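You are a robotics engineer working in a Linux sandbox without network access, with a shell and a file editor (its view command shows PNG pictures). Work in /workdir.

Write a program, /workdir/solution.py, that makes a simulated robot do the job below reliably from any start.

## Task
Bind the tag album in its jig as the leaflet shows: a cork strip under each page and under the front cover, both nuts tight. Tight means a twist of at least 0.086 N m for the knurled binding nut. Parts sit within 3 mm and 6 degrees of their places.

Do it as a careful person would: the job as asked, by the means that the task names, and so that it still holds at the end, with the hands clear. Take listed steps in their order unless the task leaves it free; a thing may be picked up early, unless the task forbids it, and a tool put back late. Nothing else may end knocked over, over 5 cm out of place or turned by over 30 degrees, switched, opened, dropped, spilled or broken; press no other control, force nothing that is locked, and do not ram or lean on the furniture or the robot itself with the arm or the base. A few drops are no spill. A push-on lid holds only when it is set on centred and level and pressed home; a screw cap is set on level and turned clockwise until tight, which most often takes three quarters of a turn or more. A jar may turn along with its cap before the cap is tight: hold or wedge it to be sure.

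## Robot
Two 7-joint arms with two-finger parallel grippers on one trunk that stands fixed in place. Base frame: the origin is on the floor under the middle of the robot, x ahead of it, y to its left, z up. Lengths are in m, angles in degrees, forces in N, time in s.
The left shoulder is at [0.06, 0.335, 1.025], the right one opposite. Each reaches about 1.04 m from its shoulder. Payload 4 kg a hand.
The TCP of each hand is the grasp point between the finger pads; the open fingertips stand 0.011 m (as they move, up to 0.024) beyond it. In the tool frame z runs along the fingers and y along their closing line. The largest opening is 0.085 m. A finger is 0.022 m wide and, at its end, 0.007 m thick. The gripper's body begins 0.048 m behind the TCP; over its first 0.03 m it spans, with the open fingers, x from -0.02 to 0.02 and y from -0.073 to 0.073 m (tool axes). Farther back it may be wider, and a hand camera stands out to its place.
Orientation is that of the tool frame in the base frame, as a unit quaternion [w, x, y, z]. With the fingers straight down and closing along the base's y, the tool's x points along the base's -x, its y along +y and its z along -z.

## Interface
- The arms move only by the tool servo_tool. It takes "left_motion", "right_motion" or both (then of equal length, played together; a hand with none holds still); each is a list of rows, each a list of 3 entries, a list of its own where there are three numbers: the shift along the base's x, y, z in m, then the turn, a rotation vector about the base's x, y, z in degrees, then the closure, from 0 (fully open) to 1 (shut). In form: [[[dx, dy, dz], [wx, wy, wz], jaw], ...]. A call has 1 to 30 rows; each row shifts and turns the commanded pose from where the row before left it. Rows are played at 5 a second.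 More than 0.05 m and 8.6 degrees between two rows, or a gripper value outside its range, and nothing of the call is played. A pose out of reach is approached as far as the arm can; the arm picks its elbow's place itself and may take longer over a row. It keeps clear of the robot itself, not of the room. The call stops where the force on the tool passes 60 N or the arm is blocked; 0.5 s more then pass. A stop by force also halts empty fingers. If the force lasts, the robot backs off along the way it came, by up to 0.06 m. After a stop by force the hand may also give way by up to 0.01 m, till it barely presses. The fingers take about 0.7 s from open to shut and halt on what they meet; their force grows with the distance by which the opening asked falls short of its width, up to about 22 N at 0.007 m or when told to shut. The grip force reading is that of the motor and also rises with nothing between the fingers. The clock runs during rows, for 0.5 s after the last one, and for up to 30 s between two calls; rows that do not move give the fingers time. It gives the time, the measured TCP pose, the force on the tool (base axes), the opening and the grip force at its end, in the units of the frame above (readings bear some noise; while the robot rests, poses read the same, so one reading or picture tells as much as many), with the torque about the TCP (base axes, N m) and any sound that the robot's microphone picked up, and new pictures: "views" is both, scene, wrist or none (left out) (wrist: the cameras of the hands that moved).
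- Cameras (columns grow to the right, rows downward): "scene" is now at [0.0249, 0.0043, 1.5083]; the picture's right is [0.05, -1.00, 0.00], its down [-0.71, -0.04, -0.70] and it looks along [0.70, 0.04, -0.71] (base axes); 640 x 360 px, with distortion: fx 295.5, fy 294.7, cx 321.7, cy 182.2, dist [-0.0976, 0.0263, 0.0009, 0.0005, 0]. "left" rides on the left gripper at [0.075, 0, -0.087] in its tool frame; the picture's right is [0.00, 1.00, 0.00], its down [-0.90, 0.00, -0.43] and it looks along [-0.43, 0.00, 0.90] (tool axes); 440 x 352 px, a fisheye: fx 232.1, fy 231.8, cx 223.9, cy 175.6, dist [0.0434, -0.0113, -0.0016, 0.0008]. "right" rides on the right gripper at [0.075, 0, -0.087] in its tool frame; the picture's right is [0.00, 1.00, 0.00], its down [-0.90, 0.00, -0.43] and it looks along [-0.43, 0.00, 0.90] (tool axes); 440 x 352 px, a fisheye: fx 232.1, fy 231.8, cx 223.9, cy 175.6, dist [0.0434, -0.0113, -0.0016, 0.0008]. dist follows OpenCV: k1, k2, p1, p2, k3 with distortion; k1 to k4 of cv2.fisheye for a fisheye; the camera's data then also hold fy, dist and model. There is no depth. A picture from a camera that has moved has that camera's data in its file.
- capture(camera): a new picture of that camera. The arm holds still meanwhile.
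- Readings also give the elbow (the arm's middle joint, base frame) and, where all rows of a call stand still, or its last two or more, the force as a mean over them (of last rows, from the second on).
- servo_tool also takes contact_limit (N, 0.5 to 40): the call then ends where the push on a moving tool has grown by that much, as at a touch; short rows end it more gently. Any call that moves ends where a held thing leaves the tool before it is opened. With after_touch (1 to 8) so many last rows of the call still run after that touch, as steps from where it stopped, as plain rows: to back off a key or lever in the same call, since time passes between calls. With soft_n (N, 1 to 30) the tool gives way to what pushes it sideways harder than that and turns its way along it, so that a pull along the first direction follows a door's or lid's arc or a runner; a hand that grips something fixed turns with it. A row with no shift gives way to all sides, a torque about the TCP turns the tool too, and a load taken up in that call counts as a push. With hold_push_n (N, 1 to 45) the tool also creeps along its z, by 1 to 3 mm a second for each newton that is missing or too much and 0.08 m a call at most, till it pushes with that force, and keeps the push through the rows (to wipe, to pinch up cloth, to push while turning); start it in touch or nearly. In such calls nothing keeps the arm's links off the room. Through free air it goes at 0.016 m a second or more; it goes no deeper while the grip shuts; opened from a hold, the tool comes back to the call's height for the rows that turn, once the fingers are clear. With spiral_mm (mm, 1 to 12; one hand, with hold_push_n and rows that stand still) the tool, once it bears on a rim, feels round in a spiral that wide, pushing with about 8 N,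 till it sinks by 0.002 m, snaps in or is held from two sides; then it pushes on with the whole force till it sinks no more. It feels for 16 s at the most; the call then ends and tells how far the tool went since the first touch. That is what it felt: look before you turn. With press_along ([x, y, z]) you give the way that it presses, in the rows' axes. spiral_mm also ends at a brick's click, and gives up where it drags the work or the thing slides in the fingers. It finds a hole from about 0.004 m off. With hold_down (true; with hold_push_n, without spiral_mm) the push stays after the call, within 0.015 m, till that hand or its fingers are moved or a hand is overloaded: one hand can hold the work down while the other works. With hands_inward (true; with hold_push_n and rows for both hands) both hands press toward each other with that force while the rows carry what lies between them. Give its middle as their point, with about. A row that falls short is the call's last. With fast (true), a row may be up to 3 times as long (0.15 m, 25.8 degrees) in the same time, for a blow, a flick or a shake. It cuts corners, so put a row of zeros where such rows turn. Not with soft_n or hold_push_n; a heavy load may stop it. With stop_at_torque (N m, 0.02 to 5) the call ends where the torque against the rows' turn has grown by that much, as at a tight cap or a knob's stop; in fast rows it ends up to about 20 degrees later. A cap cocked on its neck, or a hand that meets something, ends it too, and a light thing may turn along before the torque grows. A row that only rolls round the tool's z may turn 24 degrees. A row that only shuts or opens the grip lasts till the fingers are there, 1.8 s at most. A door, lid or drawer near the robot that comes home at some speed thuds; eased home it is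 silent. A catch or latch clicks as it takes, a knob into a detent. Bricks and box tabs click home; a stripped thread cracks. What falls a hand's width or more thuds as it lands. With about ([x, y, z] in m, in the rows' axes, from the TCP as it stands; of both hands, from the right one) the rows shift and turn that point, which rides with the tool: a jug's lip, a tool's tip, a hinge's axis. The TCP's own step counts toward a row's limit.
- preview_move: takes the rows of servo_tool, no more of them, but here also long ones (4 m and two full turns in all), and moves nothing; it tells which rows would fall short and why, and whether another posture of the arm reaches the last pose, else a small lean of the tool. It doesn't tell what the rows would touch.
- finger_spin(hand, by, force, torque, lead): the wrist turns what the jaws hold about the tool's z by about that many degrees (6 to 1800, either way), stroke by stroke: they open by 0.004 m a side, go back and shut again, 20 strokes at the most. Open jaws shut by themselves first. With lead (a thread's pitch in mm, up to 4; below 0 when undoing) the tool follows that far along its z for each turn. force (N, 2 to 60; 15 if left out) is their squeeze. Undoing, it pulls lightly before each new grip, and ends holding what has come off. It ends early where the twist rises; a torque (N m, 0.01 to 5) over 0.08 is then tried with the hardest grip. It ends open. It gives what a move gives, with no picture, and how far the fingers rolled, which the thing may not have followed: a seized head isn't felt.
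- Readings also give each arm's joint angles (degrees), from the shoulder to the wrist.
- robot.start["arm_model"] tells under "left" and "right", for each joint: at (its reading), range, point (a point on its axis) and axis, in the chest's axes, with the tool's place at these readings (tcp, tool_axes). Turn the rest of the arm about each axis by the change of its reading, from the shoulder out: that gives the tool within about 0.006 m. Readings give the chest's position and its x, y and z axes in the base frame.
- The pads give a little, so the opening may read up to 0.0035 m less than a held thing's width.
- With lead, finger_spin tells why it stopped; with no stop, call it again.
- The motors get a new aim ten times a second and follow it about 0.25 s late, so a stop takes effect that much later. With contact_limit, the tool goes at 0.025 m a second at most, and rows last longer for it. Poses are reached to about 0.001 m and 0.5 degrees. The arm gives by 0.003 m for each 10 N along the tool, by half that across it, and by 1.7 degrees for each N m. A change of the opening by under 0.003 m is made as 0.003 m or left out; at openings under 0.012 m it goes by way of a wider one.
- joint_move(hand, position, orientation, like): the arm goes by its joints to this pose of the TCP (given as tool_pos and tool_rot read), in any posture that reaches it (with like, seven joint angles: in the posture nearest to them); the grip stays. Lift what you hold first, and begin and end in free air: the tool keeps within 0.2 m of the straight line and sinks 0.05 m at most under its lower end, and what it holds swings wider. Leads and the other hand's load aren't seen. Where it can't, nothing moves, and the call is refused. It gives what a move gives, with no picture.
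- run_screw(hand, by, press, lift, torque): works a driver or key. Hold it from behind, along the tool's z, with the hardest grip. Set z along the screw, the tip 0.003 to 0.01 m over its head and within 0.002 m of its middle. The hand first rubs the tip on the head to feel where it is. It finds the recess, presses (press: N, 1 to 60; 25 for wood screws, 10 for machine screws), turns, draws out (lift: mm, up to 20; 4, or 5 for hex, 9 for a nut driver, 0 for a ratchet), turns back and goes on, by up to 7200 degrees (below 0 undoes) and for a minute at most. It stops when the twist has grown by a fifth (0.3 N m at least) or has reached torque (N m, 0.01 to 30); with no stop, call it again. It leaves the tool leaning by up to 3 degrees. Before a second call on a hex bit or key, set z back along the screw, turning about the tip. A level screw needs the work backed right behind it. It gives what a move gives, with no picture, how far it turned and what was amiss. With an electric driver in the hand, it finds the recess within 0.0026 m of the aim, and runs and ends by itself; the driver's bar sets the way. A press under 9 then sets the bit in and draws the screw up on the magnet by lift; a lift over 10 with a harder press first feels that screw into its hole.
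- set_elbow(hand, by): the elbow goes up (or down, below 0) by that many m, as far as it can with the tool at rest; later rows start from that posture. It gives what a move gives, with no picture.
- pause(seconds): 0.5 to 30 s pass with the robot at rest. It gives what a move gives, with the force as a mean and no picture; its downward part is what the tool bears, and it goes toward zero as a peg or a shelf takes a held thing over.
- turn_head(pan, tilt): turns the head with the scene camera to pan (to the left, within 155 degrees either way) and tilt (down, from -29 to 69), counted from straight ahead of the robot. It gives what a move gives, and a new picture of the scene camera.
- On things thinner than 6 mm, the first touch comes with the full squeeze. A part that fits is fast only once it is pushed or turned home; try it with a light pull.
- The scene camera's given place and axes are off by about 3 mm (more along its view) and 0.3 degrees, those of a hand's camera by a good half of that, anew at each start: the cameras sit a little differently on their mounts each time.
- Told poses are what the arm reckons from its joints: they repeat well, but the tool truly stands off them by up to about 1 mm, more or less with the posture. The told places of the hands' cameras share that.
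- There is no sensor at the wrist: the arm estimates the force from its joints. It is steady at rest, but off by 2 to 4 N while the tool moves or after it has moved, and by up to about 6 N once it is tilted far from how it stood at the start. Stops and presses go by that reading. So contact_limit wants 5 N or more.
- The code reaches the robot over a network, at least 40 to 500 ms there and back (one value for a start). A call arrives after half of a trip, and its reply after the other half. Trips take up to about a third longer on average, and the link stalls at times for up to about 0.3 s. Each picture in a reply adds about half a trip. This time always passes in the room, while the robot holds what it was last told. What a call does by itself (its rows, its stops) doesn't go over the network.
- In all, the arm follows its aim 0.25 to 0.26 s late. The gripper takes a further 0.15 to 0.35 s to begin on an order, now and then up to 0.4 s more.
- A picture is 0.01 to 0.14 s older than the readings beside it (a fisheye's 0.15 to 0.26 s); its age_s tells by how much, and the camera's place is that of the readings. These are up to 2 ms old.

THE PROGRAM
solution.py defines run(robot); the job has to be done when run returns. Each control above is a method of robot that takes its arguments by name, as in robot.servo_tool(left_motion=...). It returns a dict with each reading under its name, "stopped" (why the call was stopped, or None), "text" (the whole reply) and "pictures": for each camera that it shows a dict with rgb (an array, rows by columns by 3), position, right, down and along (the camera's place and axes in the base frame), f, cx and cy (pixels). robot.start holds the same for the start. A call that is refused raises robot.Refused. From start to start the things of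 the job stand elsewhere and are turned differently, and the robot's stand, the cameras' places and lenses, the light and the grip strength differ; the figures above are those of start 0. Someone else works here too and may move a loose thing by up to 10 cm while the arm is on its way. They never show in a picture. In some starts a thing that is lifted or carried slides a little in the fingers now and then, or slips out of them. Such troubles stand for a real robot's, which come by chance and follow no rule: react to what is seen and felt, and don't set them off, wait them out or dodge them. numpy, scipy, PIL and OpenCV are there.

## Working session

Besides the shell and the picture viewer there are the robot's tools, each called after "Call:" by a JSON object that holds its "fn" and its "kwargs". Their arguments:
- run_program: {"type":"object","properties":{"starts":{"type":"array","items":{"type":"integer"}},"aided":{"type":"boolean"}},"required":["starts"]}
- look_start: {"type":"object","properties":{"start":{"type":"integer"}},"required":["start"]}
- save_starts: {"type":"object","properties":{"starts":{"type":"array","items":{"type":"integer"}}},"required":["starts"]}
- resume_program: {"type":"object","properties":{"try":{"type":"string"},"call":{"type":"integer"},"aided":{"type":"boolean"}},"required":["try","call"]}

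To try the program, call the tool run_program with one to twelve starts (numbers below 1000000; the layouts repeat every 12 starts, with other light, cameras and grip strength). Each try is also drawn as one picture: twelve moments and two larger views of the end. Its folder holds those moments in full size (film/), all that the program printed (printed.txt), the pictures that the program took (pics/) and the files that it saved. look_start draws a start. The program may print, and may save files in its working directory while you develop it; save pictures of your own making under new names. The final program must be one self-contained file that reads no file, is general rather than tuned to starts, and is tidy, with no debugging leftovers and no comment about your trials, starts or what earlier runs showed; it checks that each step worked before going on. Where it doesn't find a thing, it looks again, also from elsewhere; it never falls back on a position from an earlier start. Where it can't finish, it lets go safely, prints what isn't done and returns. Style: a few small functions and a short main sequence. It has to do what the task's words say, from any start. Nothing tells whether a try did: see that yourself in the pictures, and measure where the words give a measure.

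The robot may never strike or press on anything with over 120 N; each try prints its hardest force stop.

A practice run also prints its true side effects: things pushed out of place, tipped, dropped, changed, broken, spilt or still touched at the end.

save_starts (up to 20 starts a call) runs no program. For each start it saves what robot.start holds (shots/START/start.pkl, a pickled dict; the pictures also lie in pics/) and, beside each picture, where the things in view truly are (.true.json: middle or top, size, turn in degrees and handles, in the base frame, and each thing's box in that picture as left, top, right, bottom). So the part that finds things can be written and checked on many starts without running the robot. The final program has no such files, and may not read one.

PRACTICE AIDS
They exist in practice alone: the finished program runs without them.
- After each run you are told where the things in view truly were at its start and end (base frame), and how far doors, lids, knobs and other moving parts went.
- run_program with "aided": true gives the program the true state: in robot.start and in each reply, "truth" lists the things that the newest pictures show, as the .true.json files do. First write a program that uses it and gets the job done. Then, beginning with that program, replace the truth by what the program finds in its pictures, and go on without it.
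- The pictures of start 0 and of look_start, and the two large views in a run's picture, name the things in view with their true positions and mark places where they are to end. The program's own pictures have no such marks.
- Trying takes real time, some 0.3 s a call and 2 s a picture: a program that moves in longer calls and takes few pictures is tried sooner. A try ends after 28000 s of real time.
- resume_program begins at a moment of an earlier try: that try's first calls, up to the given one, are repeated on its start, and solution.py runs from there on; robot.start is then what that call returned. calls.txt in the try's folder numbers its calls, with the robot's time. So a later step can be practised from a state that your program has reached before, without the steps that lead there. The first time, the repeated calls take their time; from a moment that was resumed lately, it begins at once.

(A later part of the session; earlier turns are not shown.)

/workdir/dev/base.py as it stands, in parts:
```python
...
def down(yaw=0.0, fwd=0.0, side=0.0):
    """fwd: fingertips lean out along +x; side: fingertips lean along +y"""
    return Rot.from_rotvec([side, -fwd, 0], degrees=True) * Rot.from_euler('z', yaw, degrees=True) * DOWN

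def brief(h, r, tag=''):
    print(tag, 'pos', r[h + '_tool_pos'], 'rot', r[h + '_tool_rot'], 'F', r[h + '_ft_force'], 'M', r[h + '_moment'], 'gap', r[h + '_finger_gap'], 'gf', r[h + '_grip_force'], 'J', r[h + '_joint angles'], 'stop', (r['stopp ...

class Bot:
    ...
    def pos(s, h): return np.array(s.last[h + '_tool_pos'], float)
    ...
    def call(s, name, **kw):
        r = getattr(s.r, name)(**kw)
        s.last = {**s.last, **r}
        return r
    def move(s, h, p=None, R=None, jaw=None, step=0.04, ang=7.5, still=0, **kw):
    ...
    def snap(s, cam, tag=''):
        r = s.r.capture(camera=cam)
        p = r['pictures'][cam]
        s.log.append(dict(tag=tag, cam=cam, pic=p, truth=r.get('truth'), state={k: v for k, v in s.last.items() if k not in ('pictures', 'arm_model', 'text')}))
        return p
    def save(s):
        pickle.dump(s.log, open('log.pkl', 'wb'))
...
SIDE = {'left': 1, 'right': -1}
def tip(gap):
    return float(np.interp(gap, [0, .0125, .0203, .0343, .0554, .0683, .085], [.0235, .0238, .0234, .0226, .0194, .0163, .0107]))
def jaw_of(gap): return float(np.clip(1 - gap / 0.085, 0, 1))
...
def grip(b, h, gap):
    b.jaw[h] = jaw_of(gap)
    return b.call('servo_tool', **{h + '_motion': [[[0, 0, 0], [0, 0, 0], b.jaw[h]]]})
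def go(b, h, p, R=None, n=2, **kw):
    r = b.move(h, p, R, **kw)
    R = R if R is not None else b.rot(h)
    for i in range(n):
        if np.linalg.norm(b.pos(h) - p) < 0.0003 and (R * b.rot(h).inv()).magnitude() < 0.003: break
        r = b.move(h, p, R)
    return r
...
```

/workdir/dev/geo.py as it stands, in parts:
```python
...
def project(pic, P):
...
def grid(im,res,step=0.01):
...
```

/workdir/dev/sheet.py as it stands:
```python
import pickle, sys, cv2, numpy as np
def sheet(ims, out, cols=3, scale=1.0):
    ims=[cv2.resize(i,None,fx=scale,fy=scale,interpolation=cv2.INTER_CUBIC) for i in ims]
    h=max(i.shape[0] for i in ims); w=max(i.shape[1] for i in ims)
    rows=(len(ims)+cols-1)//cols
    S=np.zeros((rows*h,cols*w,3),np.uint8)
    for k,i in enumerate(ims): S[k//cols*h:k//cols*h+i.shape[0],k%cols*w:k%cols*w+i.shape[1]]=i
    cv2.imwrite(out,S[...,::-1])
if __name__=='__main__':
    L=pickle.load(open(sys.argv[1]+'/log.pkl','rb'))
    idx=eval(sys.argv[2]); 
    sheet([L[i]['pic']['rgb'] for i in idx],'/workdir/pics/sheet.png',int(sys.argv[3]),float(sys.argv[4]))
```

View /workdir/pics/sheet.png

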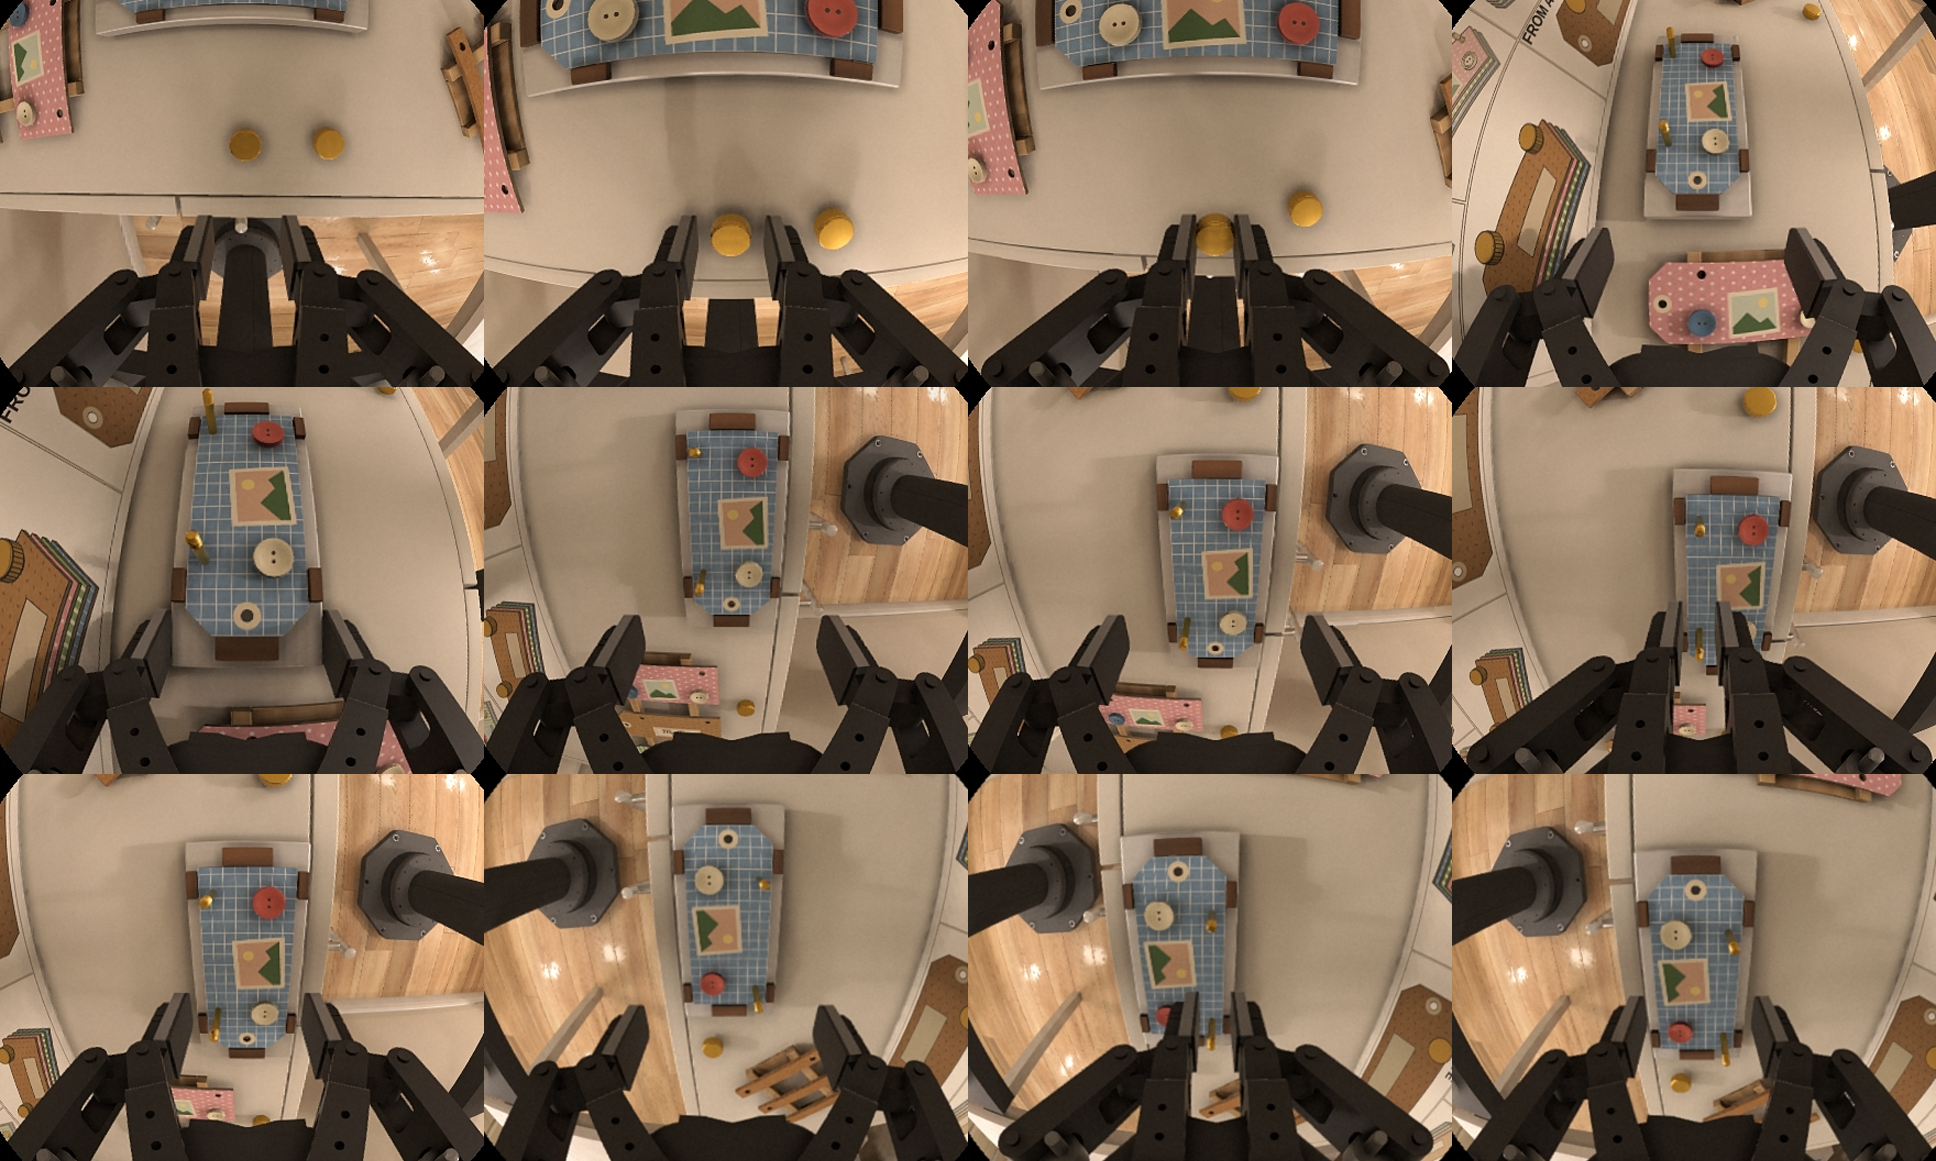

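```bash
cd /workdir; tail -2 runs/006_start8/calls.txt; cat > dev/explore5.py <<'EOF'
def near(lst, p):
    return min(lst, key=lambda t: np.hypot(t[0][0] - p[0], t[0][1] - p[1]))
def run(robot):
    b = Bot(robot)
    jig = np.array([0.664, -0.011])
    parts = [('right', 'cork strip', (0.715, -0.172), 38), ('left', 'green page', (0.741, 0.318), 180),
             ('right', 'cork strip', (0.742, -0.207), 38), ('left', 'pink page', (0.742, 0.148), 180),
             ('right', 'cork strip', (0.77, -0.243), 38), ('left', 'brown front cover', (0.742, 0.233), 180)]
    top = 0.820
    for h, name, c, yaw in parts:
        strip = name == 'cork strip'
        w, th = (0.015, 0.005) if strip else (0.056, 0.003)
        below = 0.0 if strip else 0.002
        tyaw = yaw + 180
        if h == 'right': tyaw = yaw - 180
        R = down(tyaw)
        u = np.array([np.cos(np.radians(tyaw)), np.sin(np.radians(tyaw))])
        c = np.array(c)
        if h == 'left': R = down(yaw - 180 + 2)
        if h == 'left': R = down(0.0)
        b.move(h, [*(c - [0.03, 0]), 0.875], R, jaw=jaw_of(w + 0.014), ang=8)
        b.snap(h, name + ' view')
        go(b, h, [*c, 0.85], R)
        b.snap(h, name + ' above')
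        zg = 0.810 - below + tip(w)
        r = go(b, h, [*c, zg], R); brief(h, r, 'at ' + name)
        r = grip(b, h, w - 0.008); brief(h, r, 'grip')
        b.snap(h, name + ' gripped')
        b.move(h, [*c, zg + 0.02], R, step=0.01)
        b.snap(h, name + ' lifted')
        dst = jig + ([0.02, -0.01] if strip else [0, 0])
        R2 = down(SIDE[h] * 90)
        dz = zg - 0.810
        b.move(h, [*(0.6 * c + 0.4 * dst - [0.03, 0]), 0.858 + dz], R, ang=8)
        r = go(b, h, [*dst, 0.856 + dz], R2, ang=8); brief(h, r, 'hover')
        b.snap(h, name + ' hover'); print([x for x in b.log[-1]['truth'] if x['name'] == name and x['centre'][2] > 0.85])
        r = b.move(h, [*dst, 0.846 + dz], R2, step=0.002, contact_limit=6); brief(h, r, 'on')
        b.snap(h, name + ' on')
        r = b.move(h, [*dst, top + 0.001 + dz], R2, step=0.003, contact_limit=6); brief(h, r, 'down')
        b.snap(h, name + ' down')
        r = grip(b, h, w + 0.012)
        r = b.move(h, [*dst, 0.885], R2, step=0.02)
        b.snap(h, name + ' after'); print([(x['centre'], x['yaw'], x['tilt']) for x in b.log[-1]['truth'] if x['name'] in (name, 'binding jig', 'blue back cover') and abs(x['centre'][1]) < 0.05])
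        b.move(h, [0.58, SIDE[h] * 0.25, 0.92], R2)
        top += th
    b.save()
    print('.' * 1500)
EOF
cat dev/base.py dev/explore5.py > solution.py
```

```text
95 90.5 s capture
96 93.1 s servo_tool
```

Call:
{"fn": "resume_program", "kwargs": {"try": "runs/006_start8", "call": 96, "aided": true}}

```text
start 8: the program ran to its end; ended at 239 s after 156 calls; force stops 0; side effects: album jig was pushed out of place; picture: runs/007_start8/film.png
truly, at the start (base frame, m): cork strip middle [0.715, -0.172, 0.812], turned 38.0 degrees; green page middle [0.741, 0.318, 0.814], turned -180.0 degrees; cork strip middle [0.742, -0.207, 0.812], turned 38.0 degrees; pink page middle [0.742, 0.148, 0.814], turned -180.0 degrees; cork strip middle [0.77, -0.243, 0.812], turned 38.0 degrees; brown front cover middle [0.742, 0.233, 0.811], turned -180.0 degrees; knurled binding nut middle [0.664, -0.001, 0.806], turned 61.0 degrees; knurled binding nut middle [0.667, -0.053, 0.806], turned -16.0 degrees; blue back cover middle [0.775, 0.01, 0.835], turned -90.0 degrees; page rest middle [0.742, 0.233, 0.805], turned -90.0 degrees; binding jig middle [0.775, 0.01, 0.811], turned -90.0 degrees
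truly, at the end (base frame, m): green page middle [0.664, -0.01, 0.829], turned -90.0 degrees; pink page middle [0.664, -0.01, 0.837], turned -90.0 degrees; brown front cover middle [0.664, -0.01, 0.843], turned -90.0 degrees; knurled binding nut middle [0.648, 0.19, 0.806], turned 61.0 degrees; knurled binding nut middle [0.648, -0.135, 0.806], turned -15.0 degrees; page rest middle [0.742, 0.233, 0.805], turned -90.0 degrees; strip rest middle [0.742, -0.207, 0.805], turned -52.0 degrees; blue back cover middle [0.664, -0.01, 0.835], turned -90.0 degrees; binding jig middle [0.664, -0.011, 0.811], turned -90.0 degrees; sheet of pink paper middle [0.52, -0.63, 0.76], its own corners [[0.416, -0.555, 0.76], [0.424, -0.715, 0.76], [0.624, -0.705, 0.76], [0.616, -0.545, 0.76]], 100% lying open; album leaflet middle [0.929, -0.008, 0.94], turned -92.0 degrees
truly, parts that move: right low cupboard door turns from 0 (shut) to 108 (open) degrees: 0 at the start, 0 to 0 on the way, 0 at the end; left low cupboard door turns from 0 (shut) to 108 (open) degrees: 0 at the start, 0 to 0 on the way, 0 at the end; middle left small parts cabinet drawer slides from 0 (shut) to 125 (open) mm: 0 at the start, 0 to 0 on the way, 0 at the end; bottom left small parts cabinet drawer slides from 0 (shut) to 125 (open) mm: 0 at the start, 0 to 0 on the way, 0 at the end; top left small parts cabinet drawer slides from 0 (shut) to 125 (open) mm: 0 at the start, 0 to 0 on the way, 0 at the end
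15, 0.2316, 0.8279] rot [-0.002, 0.002, 1.0, -0.002] F [1.2, 1.3, 1.0] M [0.03, 0.34, -0.02] gap 0.056 gf 34.6 J [0.5, 67.9, -30.0, 35.7, 27.7, 80.8, 162.6] stop  t 223.9 []
hover pos [0.6637, -0.0114, 0.8737] rot [0.001, 0.708, -0.707, -0.002] F [1.0, 0.6, 0.0] M [0.18, 0.37, -0.01] gap 0.056 gf 34.6 J [26.5, 65.6, -13.6, 28.4, 12.4, 86.9, 56.9] stop  t 231.0 []
[{'name': 'brown front cover', 'centre': [0.664, -0.011, 0.857], 'size': [0.13, 0.056, 0.003], 'yaw': -90.0, 'tilt': 1, 'foot_top_z': [0.855, 0.859]}]
on pos [0.6649, -0.0105, 0.8627] rot [0.0, 0.708, -0.706, 0.004] F [0.3, 1.4, 0.6] M [-0.01, 0.24, 0.0] gap 0.056 gf 35.0 J [26.0, 65.1, -13.7, 31.5, 12.4, 83.7, 56.7] stop  t 232.9 []
down pos [0.6643, -0.0106, 0.8603] rot [0.001, 0.708, -0.706, -0.002] F [0.8, 0.4, 1.5] M [0.09, 0.22, 0.03] gap 0.056 gf 35.5 J [26.3, 66.0, -13.5, 30.0, 12.4, 84.9, 56.8] stop  t 234.0 []
[([0.664, -0.01, 0.843], -90.0, 1), ([0.664, -0.01, 0.835], -90.0, 0), ([0.664, -0.011, 0.811], -90.0, 0)]
.........................................................................................................................................................................................................................................................................................................................................................................................................................................................................................................................................................................................................................................................................................................................................................................................................................................................................................................................................................................................................................................................................................................................................................................................................................................................................................................................................................................................................................................................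...................................................................................................
```

```bash
cd /workdir; cat runs/007_start8/printed.txt | cut -c1-170 | head -34; python3 dev/sheet.py runs/007_start8 "[0,2,3,4,5,6,7,8,10,11,12,13,14,15,20,21,44,45,46,47]" 5 0.9
```

```text
at cork strip pos [0.7146, -0.1713, 0.8336] rot [-0.002, 0.946, 0.325, -0.003] F [1.6, -2.2, -0.1] M [0.29, 0.23, -0.03] gap 0.0293 gf 0.1 J [11.9, 62.3, -5.0, 42.3, 4.4,
grip pos [0.7149, -0.1722, 0.8336] rot [-0.002, 0.946, 0.325, -0.003] F [1.9, -2.6, 0.4] M [0.46, 0.22, -0.07] gap 0.0152 gf 34.8 J [11.8, 62.3, -5.0, 42.4, 4.4, 75.9, 22
hover pos [0.6841, -0.0205, 0.8795] rot [0.0, 0.708, 0.706, 0.0] F [-1.8, -1.1, 0.5] M [0.19, -0.15, -0.06] gap 0.0148 gf 34.7 J [23.7, 66.0, -13.1, 26.4, 11.9, 88.2, 60.
[{'name': 'cork strip', 'centre': [0.684, -0.02, 0.859], 'size': [0.104, 0.015, 0.005], 'yaw': 90.0, 'tilt': 0, 'foot_top_z': [0.856, 0.862]}]
on pos [0.6841, -0.0217, 0.8701] rot [0.0, 0.708, 0.706, 0.0] F [-2.2, -0.9, 1.3] M [0.32, -0.36, -0.13] gap 0.0148 gf 34.0 J [23.5, 66.1, -13.1, 27.9, 11.9, 86.6, 60.4] 
down pos [0.6837, -0.0208, 0.8454] rot [-0.001, 0.705, 0.71, 0.0] F [-0.1, -0.8, 3.9] M [0.25, -0.07, -0.01] gap 0.0148 gf 34.1 J [23.2, 66.7, -13.1, 31.1, 12.1, 82.9, 60
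[([0.685, -0.021, 0.823], 90.0, 0), ([0.664, -0.011, 0.835], -90.0, 0), ([0.664, -0.011, 0.811], -90.0, 0)]
at green page pos [0.7418, 0.3179, 0.8275] rot [-0.003, -0.001, 1.0, -0.001] F [0.7, 1.8, 1.3] M [-0.06, 0.31, -0.1] gap 0.0699 gf 0.1 J [-5.0, 65.5, -20.9, 39.0, 19.2, 7
grip pos [0.7418, 0.3178, 0.8275] rot [-0.003, -0.001, 1.0, -0.001] F [0.9, 1.7, 1.3] M [-0.06, 0.32, -0.09] gap 0.056 gf 34.3 J [-5.0, 65.4, -20.9, 39.1, 19.2, 78.0, 171
hover pos [0.6639, -0.0105, 0.8726] rot [-0.002, 0.71, -0.704, -0.003] F [1.8, 0.4, 0.5] M [0.0, 0.44, 0.03] gap 0.056 gf 34.8 J [28.5, 64.9, -4.1, 29.1, 4.1, 86.2, 58.9]
[{'name': 'green page', 'centre': [0.664, -0.01, 0.859], 'size': [0.13, 0.056, 0.008], 'yaw': -89.0, 'tilt': 1, 'foot_top_z': [0.854, 0.864]}]
on pos [0.6645, -0.0112, 0.8635] rot [-0.001, -0.706, 0.708, -0.001] F [-0.5, 1.9, 0.9] M [-0.17, 0.06, 0.09] gap 0.056 gf 34.3 J [28.2, 65.0, -4.5, 30.6, 4.0, 84.4, 59.6
stopped: stopped in row 5 (left hand): the force on the tool changed by as much as was asked; the commanded pose now lies on the row's line, as far along as the tool got
down pos [0.6646, -0.0109, 0.8601] rot [-0.001, -0.707, 0.707, -0.001] F [0.1, -0.1, 0.4] M [0.25, 0.24, 0.13] gap 0.056 gf 34.7 J [28.2, 65.0, -4.5, 31.2, 3.9, 83.6, 59.
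[([0.663, -0.011, 0.829], -90.0, 0), ([0.664, -0.011, 0.835], -90.0, 0), ([0.664, -0.011, 0.811], -90.0, 0)]
at cork strip pos [0.7418, -0.207, 0.8333] rot [0.0, 0.946, 0.324, 0.001] F [-0.9, -0.9, 0.0] M [0.19, -0.13, -0.03] gap 0.03 gf 0.1 J [9.5, 65.7, -2.2, 34.6, 2.0, 79.7, 
grip pos [0.7418, -0.207, 0.8333] rot [0.0, 0.946, 0.324, 0.001] F [-0.9, -1.0, 0.0] M [0.21, -0.13, -0.03] gap 0.0152 gf 33.6 J [9.5, 65.7, -2.2, 34.6, 2.0, 79.7, 27.0] 
hover pos [0.6841, -0.0209, 0.8793] rot [0.005, 0.705, 0.709, -0.002] F [-0.7, 0.0, 0.1] M [0.21, -0.15, -0.15] gap 0.0152 gf 33.7 J [24.5, 65.9, -10.2, 26.2, 9.9, 88.4, 
[{'name': 'cork strip', 'centre': [0.684, -0.021, 0.858], 'size': [0.104, 0.015, 0.005], 'yaw': 90.0, 'tilt': 1, 'foot_top_z': [0.855, 0.861]}]
on pos [0.6837, -0.0204, 0.8696] rot [0.001, 0.708, 0.706, 0.001] F [-1.2, -0.7, 2.3] M [0.39, -0.08, -0.02] gap 0.0148 gf 33.6 J [24.1, 65.8, -10.4, 28.4, 9.6, 86.1, 60.
stopped: stopped in row 5 (right hand): the force on the tool changed by as much as was asked; the commanded pose now lies on the row's line, as far along as the tool got
down pos [0.684, -0.0203, 0.8661] rot [-0.001, 0.708, 0.706, 0.001] F [-0.2, -1.9, 2.9] M [0.44, -0.01, -0.13] gap 0.0148 gf 33.6 J [24.0, 66.0, -10.5, 28.4, 9.4, 85.9, 6
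[([0.685, -0.021, 0.823], 90.0, 0), ([0.685, -0.021, 0.846], 90.0, 1), ([0.664, -0.011, 0.835], -90.0, 0), ([0.664, -0.011, 0.811], -90.0, 0)]
at pink page pos [0.7418, 0.148, 0.826] rot [-0.001, 0.0, 1.0, 0.004] F [1.5, 1.5, -0.1] M [-0.07, 0.4, 0.04] gap 0.0709 gf 0.0 J [10.4, 71.2, -24.3, 26.4, 23.4, 84.8, 15
grip pos [0.7422, 0.1482, 0.8264] rot [0.0, 0.0, 1.0, 0.004] F [1.7, 3.0, 0.3] M [-0.12, 0.38, -0.04] gap 0.056 gf 34.6 J [10.4, 71.2, -24.3, 26.2, 23.4, 84.8, 159.0] sto
hover pos [0.663, -0.011, 0.8719] rot [-0.002, 0.708, -0.706, 0.001] F [0.5, 0.6, 0.8] M [0.27, 0.17, -0.03] gap 0.056 gf 34.5 J [27.2, 64.8, -9.9, 30.0, 9.2, 85.5, 57.7]
[{'name': 'pink page', 'centre': [0.663, -0.011, 0.86], 'size': [0.13, 0.056, 0.008], 'yaw': -90.0, 'tilt': 1, 'foot_top_z': [0.856, 0.865]}]
on pos [0.6645, -0.0109, 0.8634] rot [0.001, 0.708, -0.706, -0.003] F [1.8, 1.3, 0.3] M [0.23, 0.52, -0.07] gap 0.056 gf 35.3 J [27.1, 65.9, -10.0, 29.3, 9.1, 85.6, 58.0]
down pos [0.6638, -0.0109, 0.8513] rot [0.001, -0.705, 0.71, 0.0] F [1.5, 1.0, -0.6] M [0.01, 0.36, -0.06] gap 0.056 gf 34.9 J [27.0, 65.6, -10.0, 32.2, 9.3, 82.6, 58.0] 
[([0.664, -0.011, 0.837], -90.0, 0), ([0.664, -0.011, 0.835], -90.0, 0), ([0.664, -0.011, 0.811], -90.0, 0)]
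at cork strip pos [0.7706, -0.2433, 0.8339] rot [-0.001, 0.945, 0.326, 0.0] F [-0.6, -0.9, 1.4] M [0.29, -0.15, -0.17] gap 0.03 gf 0.0 J [6.8, 72.4, 0.1, 19.1, -0.2, 88.4
grip pos [0.7706, -0.2432, 0.8338] rot [-0.001, 0.945, 0.326, 0.0] F [-0.7, -0.9, 1.4] M [0.29, -0.14, -0.16] gap 0.0152 gf 33.5 J [6.8, 72.4, 0.0, 19.1, -0.2, 88.4, 31.2
hover pos [0.6838, -0.0208, 0.8796] rot [-0.001, 0.705, 0.71, 0.0] F [-0.2, -2.3, 0.5] M [0.42, -0.06, -0.22] gap 0.0152 gf 33.5 J [24.6, 65.6, -8.2, 26.7, 7.4, 88.0, 62.
[{'name': 'cork strip', 'centre': [0.684, -0.021, 0.858], 'size': [0.104, 0.015, 0.005], 'yaw': 91.0, 'tilt': 0, 'foot_top_z': [0.856, 0.861]}]
```

View /workdir/pics/sheet.png

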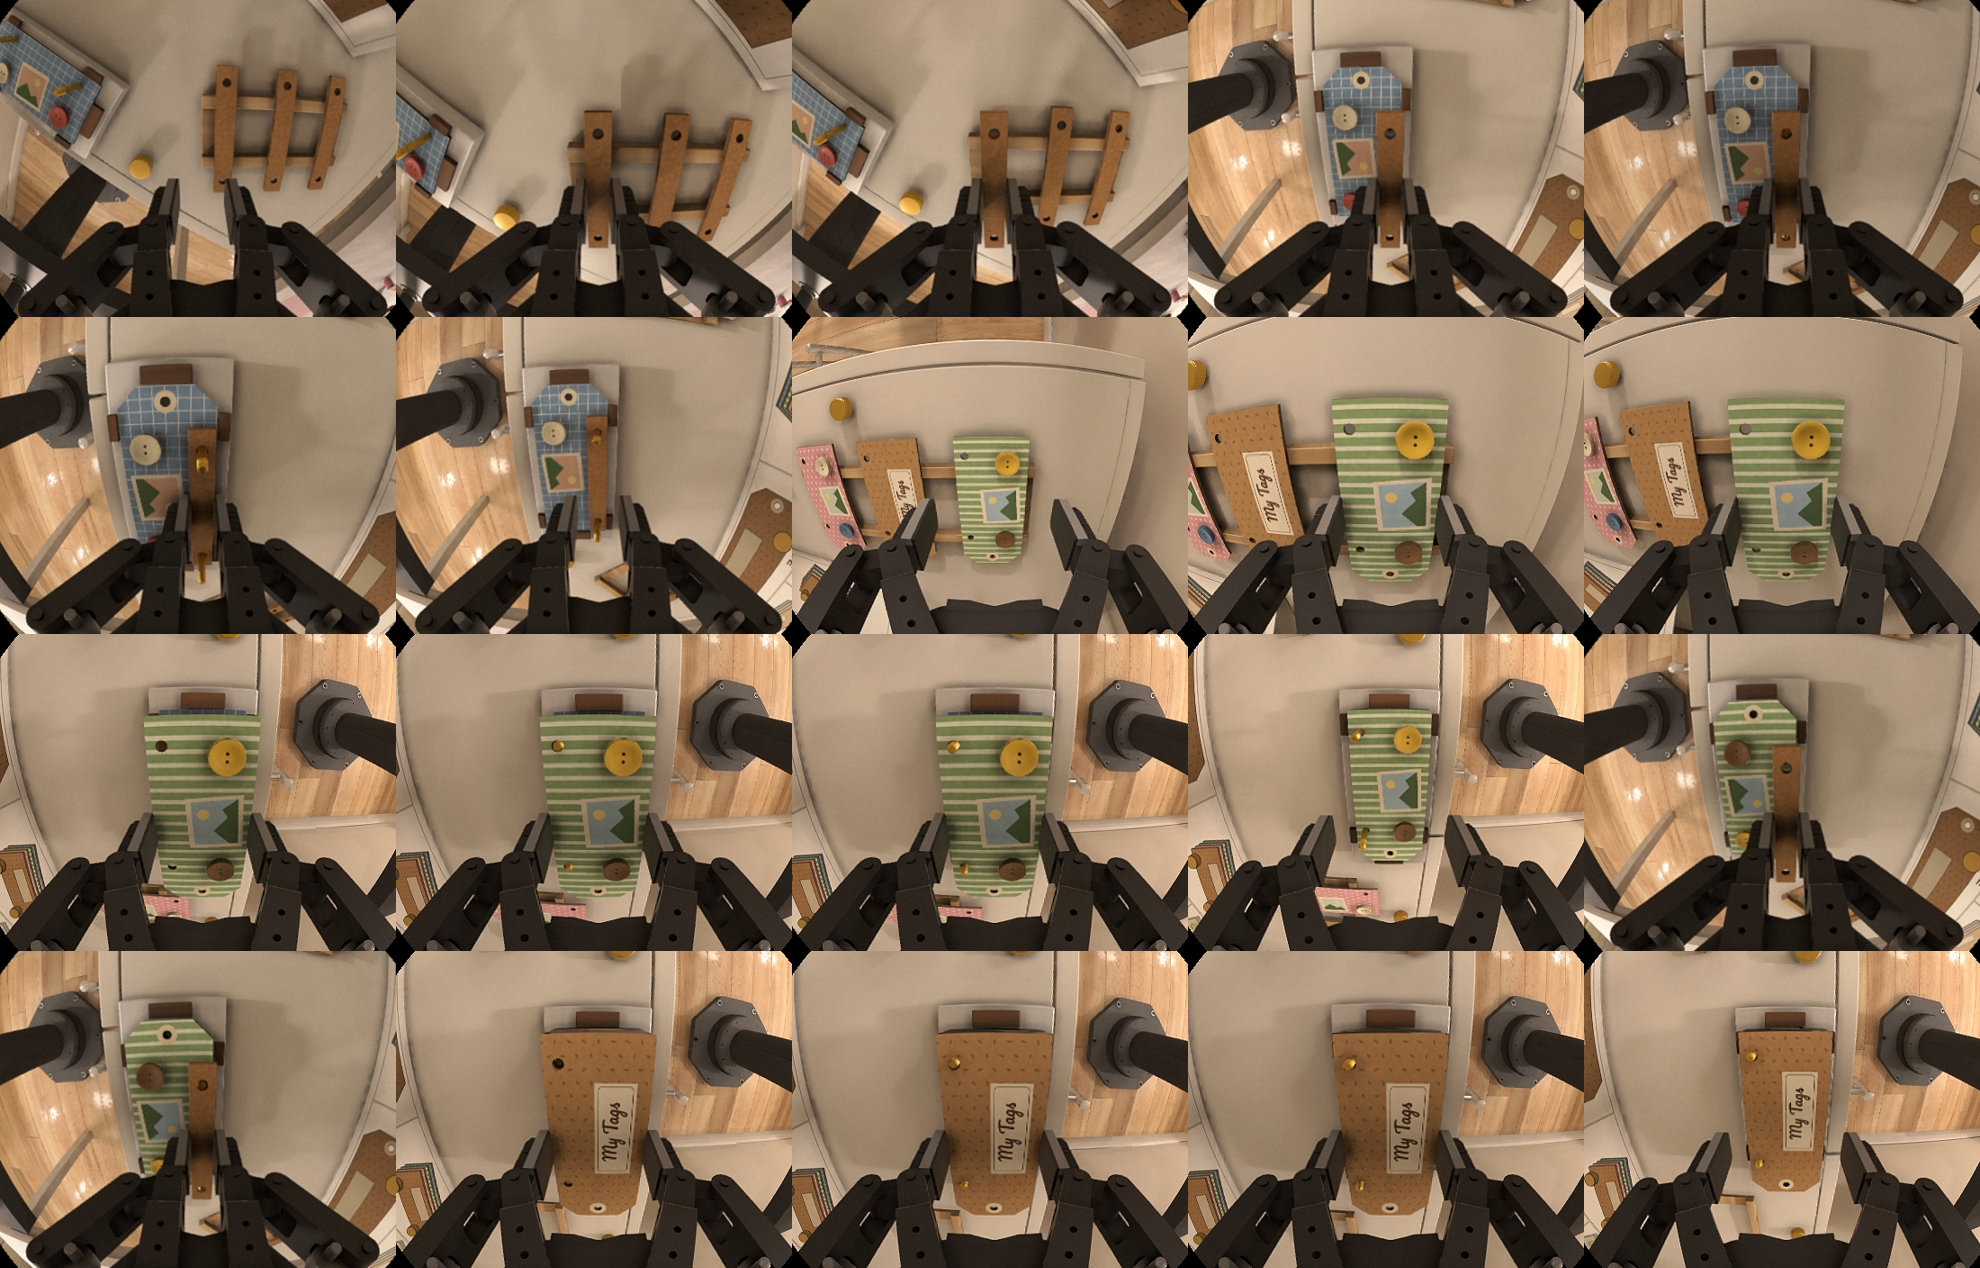

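```bash
cd /workdir; sed -n 34,60p runs/007_start8/printed.txt | cut -c1-150; cat >> dev/geo.py <<'EOF'
def slab(pic,c,ex,ey,size,res):
    w,h=int(round(size[0]/res)),int(round(size[1]/res))
    u=(np.arange(w)-(w-1)/2)*res; v=-(np.arange(h)-(h-1)/2)*res
    U,V=np.meshgrid(u,v)
    P=np.array(c)+U[...,None]*np.array(ex)+V[...,None]*np.array(ey)
    uv=project(pic,P).astype(np.float32)
    return cv2.remap(pic['rgb'],uv[...,0],uv[...,1],cv2.INTER_CUBIC)
def side(pic,c,size,res):
    d=np.array(c)-pic['position']; ex=np.array([d[1],-d[0],0]); ex/=np.linalg.norm(ex)
    return slab(pic,c,ex,[0,0,1],size,res)
EOF
python3 -c "
import sys; sys.path.insert(0,'dev')
from geo import *; from sheet import sheet; import pickle
A=pickle.load(open('runs/006_start8/log.pkl','rb')); B=pickle.load(open('runs/003_start0/log.pkl','rb')); C=pickle.load(open('runs/007_start8/log.pkl','rb'))
res=0.00008
def g(i): return grid(np.clip(i*1.4,0,255).astype(np.uint8),res,0.01)
ims=[g(side(A[13]['pic'],[.795,-.04,.84],(.03,.05),res)),g(side(A[16]['pic'],[.684,.019,.84],(.03,.05),res)),g(side(C[6]['pic'],[.684,-.061,.84],(.03,.05),res)),g(side(B[5]['pic'],[.745,-.04,.84],(.03,.05),res)),g(side(B[5]['pic'],[.745,.04,.84],(.03,.05),res))]
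sheet(ims,'pics/sheet.png',5,1)
"
```

```text
[{'name': 'cork strip', 'centre': [0.684, -0.021, 0.858], 'size': [0.104, 0.015, 0.005], 'yaw': 91.0, 'tilt': 0, 'foot_top_z': [0.856, 0.861]}]
on pos [0.6839, -0.021, 0.8692] rot [0.002, 0.708, 0.707, 0.003] F [-0.5, -0.9, 0.9] M [0.34, -0.18, -0.13] gap 0.0148 gf 33.3 J [24.5, 65.1, -8.1, 29
down pos [0.6839, -0.0208, 0.8611] rot [-0.001, 0.708, 0.707, 0.0] F [-0.9, -1.0, 2.0] M [0.25, -0.24, -0.09] gap 0.0148 gf 33.5 J [24.4, 66.0, -8.1, 
[([0.685, -0.021, 0.823], 90.0, 0), ([0.684, -0.021, 0.831], 90.0, 0), ([0.684, -0.021, 0.839], 90.0, 1), ([0.664, -0.011, 0.835], -90.0, 0), ([0.664,
at brown front cover pos [0.7416, 0.2317, 0.8281] rot [-0.002, 0.002, 1.0, -0.002] F [1.1, 1.4, 1.2] M [0.01, 0.33, -0.02] gap 0.0688 gf 0.0 J [0.5, 6
grip pos [0.7415, 0.2316, 0.8279] rot [-0.002, 0.002, 1.0, -0.002] F [1.2, 1.3, 1.0] M [0.03, 0.34, -0.02] gap 0.056 gf 34.6 J [0.5, 67.9, -30.0, 35.7
hover pos [0.6637, -0.0114, 0.8737] rot [0.001, 0.708, -0.707, -0.002] F [1.0, 0.6, 0.0] M [0.18, 0.37, -0.01] gap 0.056 gf 34.6 J [26.5, 65.6, -13.6,
[{'name': 'brown front cover', 'centre': [0.664, -0.011, 0.857], 'size': [0.13, 0.056, 0.003], 'yaw': -90.0, 'tilt': 1, 'foot_top_z': [0.855, 0.859]}]
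on pos [0.6649, -0.0105, 0.8627] rot [0.0, 0.708, -0.706, 0.004] F [0.3, 1.4, 0.6] M [-0.01, 0.24, 0.0] gap 0.056 gf 35.0 J [26.0, 65.1, -13.7, 31.5, 
down pos [0.6643, -0.0106, 0.8603] rot [0.001, 0.708, -0.706, -0.002] F [0.8, 0.4, 1.5] M [0.09, 0.22, 0.03] gap 0.056 gf 35.5 J [26.3, 66.0, -13.5, 3
[([0.664, -0.01, 0.843], -90.0, 1), ([0.664, -0.01, 0.835], -90.0, 0), ([0.664, -0.011, 0.811], -90.0, 0)]
......................................................................................................................................................
```

View /workdir/pics/sheet.png

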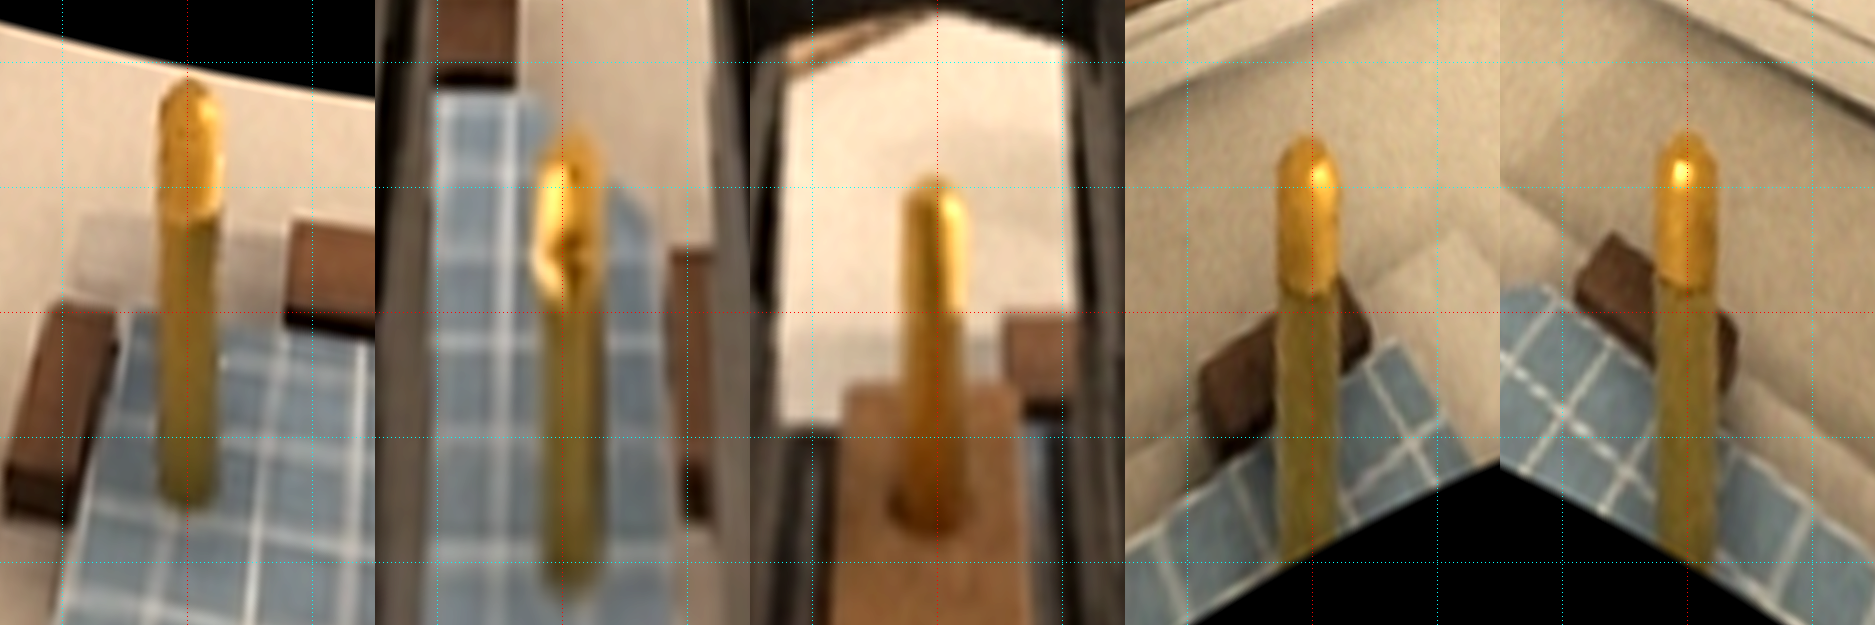

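```bash
cd /workdir; tail -1 runs/007_start8/calls.txt; cat > dev/explore6.py <<'EOF'
def show(b, h):
    t = b.r.capture(camera=h)['truth']
    print([(x['name'][:9], x['centre'], x['yaw'], x['tilt'], {k: v for k, v in x.items() if k not in ('name', 'centre', 'yaw', 'tilt', 'size', 'foot_top_z')}) for x in t if x['name'] in ('knurled binding nut', 'binding jig', 'brown front cover')])
def run(robot):
    b = Bot(robot)
    for h, src, dst in (('left', (0.648, 0.19), (0.684, 0.020)), ('right', (0.648, -0.135), (0.684, -0.060))):
        R = down(SIDE[h] * 90)
        b.move(h, [*src, 0.88], R, jaw=jaw_of(0.034), ang=8)
        go(b, h, [*src, 0.845], R)
        r = go(b, h, [*src, 0.804 + tip(0.02)], R); brief(h, r, 'at nut')
        r = grip(b, h, 0.0); brief(h, r, 'grip')
        dz = b.pos(h)[2] - 0.8
        b.move(h, [*src, 0.858 + dz], R)
        r = go(b, h, [*dst, 0.856 + dz], R); brief(h, r, 'hover')
        b.snap(h, 'nut hover'); show(b, h)
        r = b.move(h, [*dst, 0.842 + dz], R, step=0.001, contact_limit=5); brief(h, r, 'on'); print('nut bottom', b.pos(h)[2] - dz)
        b.snap(h, 'nut on'); show(b, h)
        for i in range(4):
            r = b.call('finger_spin', hand=h, by=720, force=15, torque=0.12, lead=0.8); brief(h, r, 'spin')
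            print([l for l in r['text'].split('\n') if not l.startswith(('left_', 'right_', 'chest', 'head', 'clock'))])
            b.jaw[h] = jaw_of(r[h + '_finger_gap'])
            b.snap(h, 'nut spun'); show(b, h)
        grip(b, h, 0.034)
        b.move(h, b.pos(h) + [0, 0, 0.02])
        b.move(h, [0.58, SIDE[h] * 0.25, 0.92])
    b.save()
    print('.' * 1500)
EOF
cat dev/base.py dev/explore6.py > solution.py
```

```text
252 239.3 s servo_tool
```

Call:
{"fn": "resume_program", "kwargs": {"try": "runs/007_start8", "call": 252, "aided": true}}

```text
start 8: the program ran to its end; ended at 670 s after 64 calls; force stops 0; side effects: album jig was pushed out of place; picture: runs/008_start8/film.png
truly, at the start (base frame, m): cork strip middle [0.715, -0.172, 0.812], turned 38.0 degrees; green page middle [0.741, 0.318, 0.814], turned -180.0 degrees; cork strip middle [0.742, -0.207, 0.812], turned 38.0 degrees; pink page middle [0.742, 0.148, 0.814], turned -180.0 degrees; cork strip middle [0.77, -0.243, 0.812], turned 38.0 degrees; brown front cover middle [0.742, 0.233, 0.811], turned -180.0 degrees; knurled binding nut middle [0.664, -0.001, 0.806], turned 61.0 degrees; knurled binding nut middle [0.667, -0.053, 0.806], turned -16.0 degrees; blue back cover middle [0.775, 0.01, 0.835], turned -90.0 degrees; page rest middle [0.742, 0.233, 0.805], turned -90.0 degrees; binding jig middle [0.775, 0.01, 0.811], turned -90.0 degrees
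truly, at the end (base frame, m): green page middle [0.663, -0.01, 0.829], turned -90.0 degrees; cork strip middle [0.683, -0.02, 0.831], turned 90.0 degrees; pink page middle [0.663, -0.01, 0.837], turned -90.0 degrees; cork strip middle [0.684, -0.02, 0.839], turned 90.0 degrees; brown front cover middle [0.663, -0.01, 0.843], turned -90.0 degrees; knurled binding nut middle [0.683, 0.02, 0.851], turned 36.0 degrees; knurled binding nut middle [0.683, -0.06, 0.851], turned 82.0 degrees; page rest middle [0.742, 0.233, 0.805], turned -90.0 degrees; strip rest middle [0.742, -0.207, 0.805], turned -52.0 degrees; blue back cover middle [0.663, -0.01, 0.835], turned -90.0 degrees; binding jig middle [0.664, -0.011, 0.811], turned -90.0 degrees; sheet of pink paper middle [0.52, -0.63, 0.76], its own corners [[0.416, -0.555, 0.76], [0.424, -0.715, 0.76], [0.624, -0.705, 0.76], [0.616, -0.545, 0.76]], 100% lying open; album leaflet middle [0.929, -0.008, 0.94], turned -92.0 degrees
truly, parts that move: right low cupboard door turns from 0 (shut) to 108 (open) degrees: 0 at the start, 0 to 0 on the way, 0 at the end; left low cupboard door turns from 0 (shut) to 108 (open) degrees: 0 at the start, 0 to 0 on the way, 0 at the end; middle left small parts cabinet drawer slides from 0 (shut) to 125 (open) mm: 0 at the start, 0 to 0 on the way, 0 at the end; bottom left small parts cabinet drawer slides from 0 (shut) to 125 (open) mm: 0 at the start, 0 to 0 on the way, 0 at the end; top left small parts cabinet drawer slides from 0 (shut) to 125 (open) mm: 0 at the start, 0 to 0 on the way, 0 at the end
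)]
spin pos [0.6831, -0.0599, 0.8749] rot [0.001, -0.705, 0.71, 0.0] F [-0.3, -0.3, -1.2] M [0.09, -0.04, -0.17] gap 0.0296 gf 0.0 J [28.0, 60.9, 16.6, 37.9, -14.6, 82.3, -108.3] stop  t 628.7 []
['fingers rolled: 720.0', 'strokes: 5']
[('brown fro', [0.664, -0.01, 0.843], -90.0, 0, {}), ('knurled b', [0.684, 0.019, 0.851], 36.0, 0, {}), ('knurled b', [0.684, -0.061, 0.851], -14.0, 0, {}), ('binding j', [0.664, -0.011, 0.811], -90.0, 0, {})]
spin pos [0.6828, -0.0598, 0.8747] rot [-0.005, 0.998, 0.066, 0.003] F [0.0, 0.2, -1.9] M [0.03, -0.04, -0.07] gap 0.0293 gf 0.0 J [23.0, 60.3, -0.7, 38.6, 0.2, 80.5, -15.7] stop the twist at the wrist rose to the torque asked for t 665.2 []
['fingers rolled: 243.0', 'strokes: 4', 'stopped: the twist at the wrist rose to the torque asked for']
[('brown fro', [0.663, -0.01, 0.843], -90.0, 0, {}), ('knurled b', [0.683, 0.02, 0.851], 36.0, 0, {}), ('knurled b', [0.683, -0.06, 0.851], 82.0, 0, {}), ('binding j', [0.664, -0.011, 0.811], -90.0, 0, {})]
.........................................................................................................................................................................................................................................................................................................................................................................................................................................................................................................................................................................................................................................................................................................................................................................................................................................................................................................................................................................................................................................................................................................................................................................................................................................................................................................................................................................................................................................................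...................................................................................................
```

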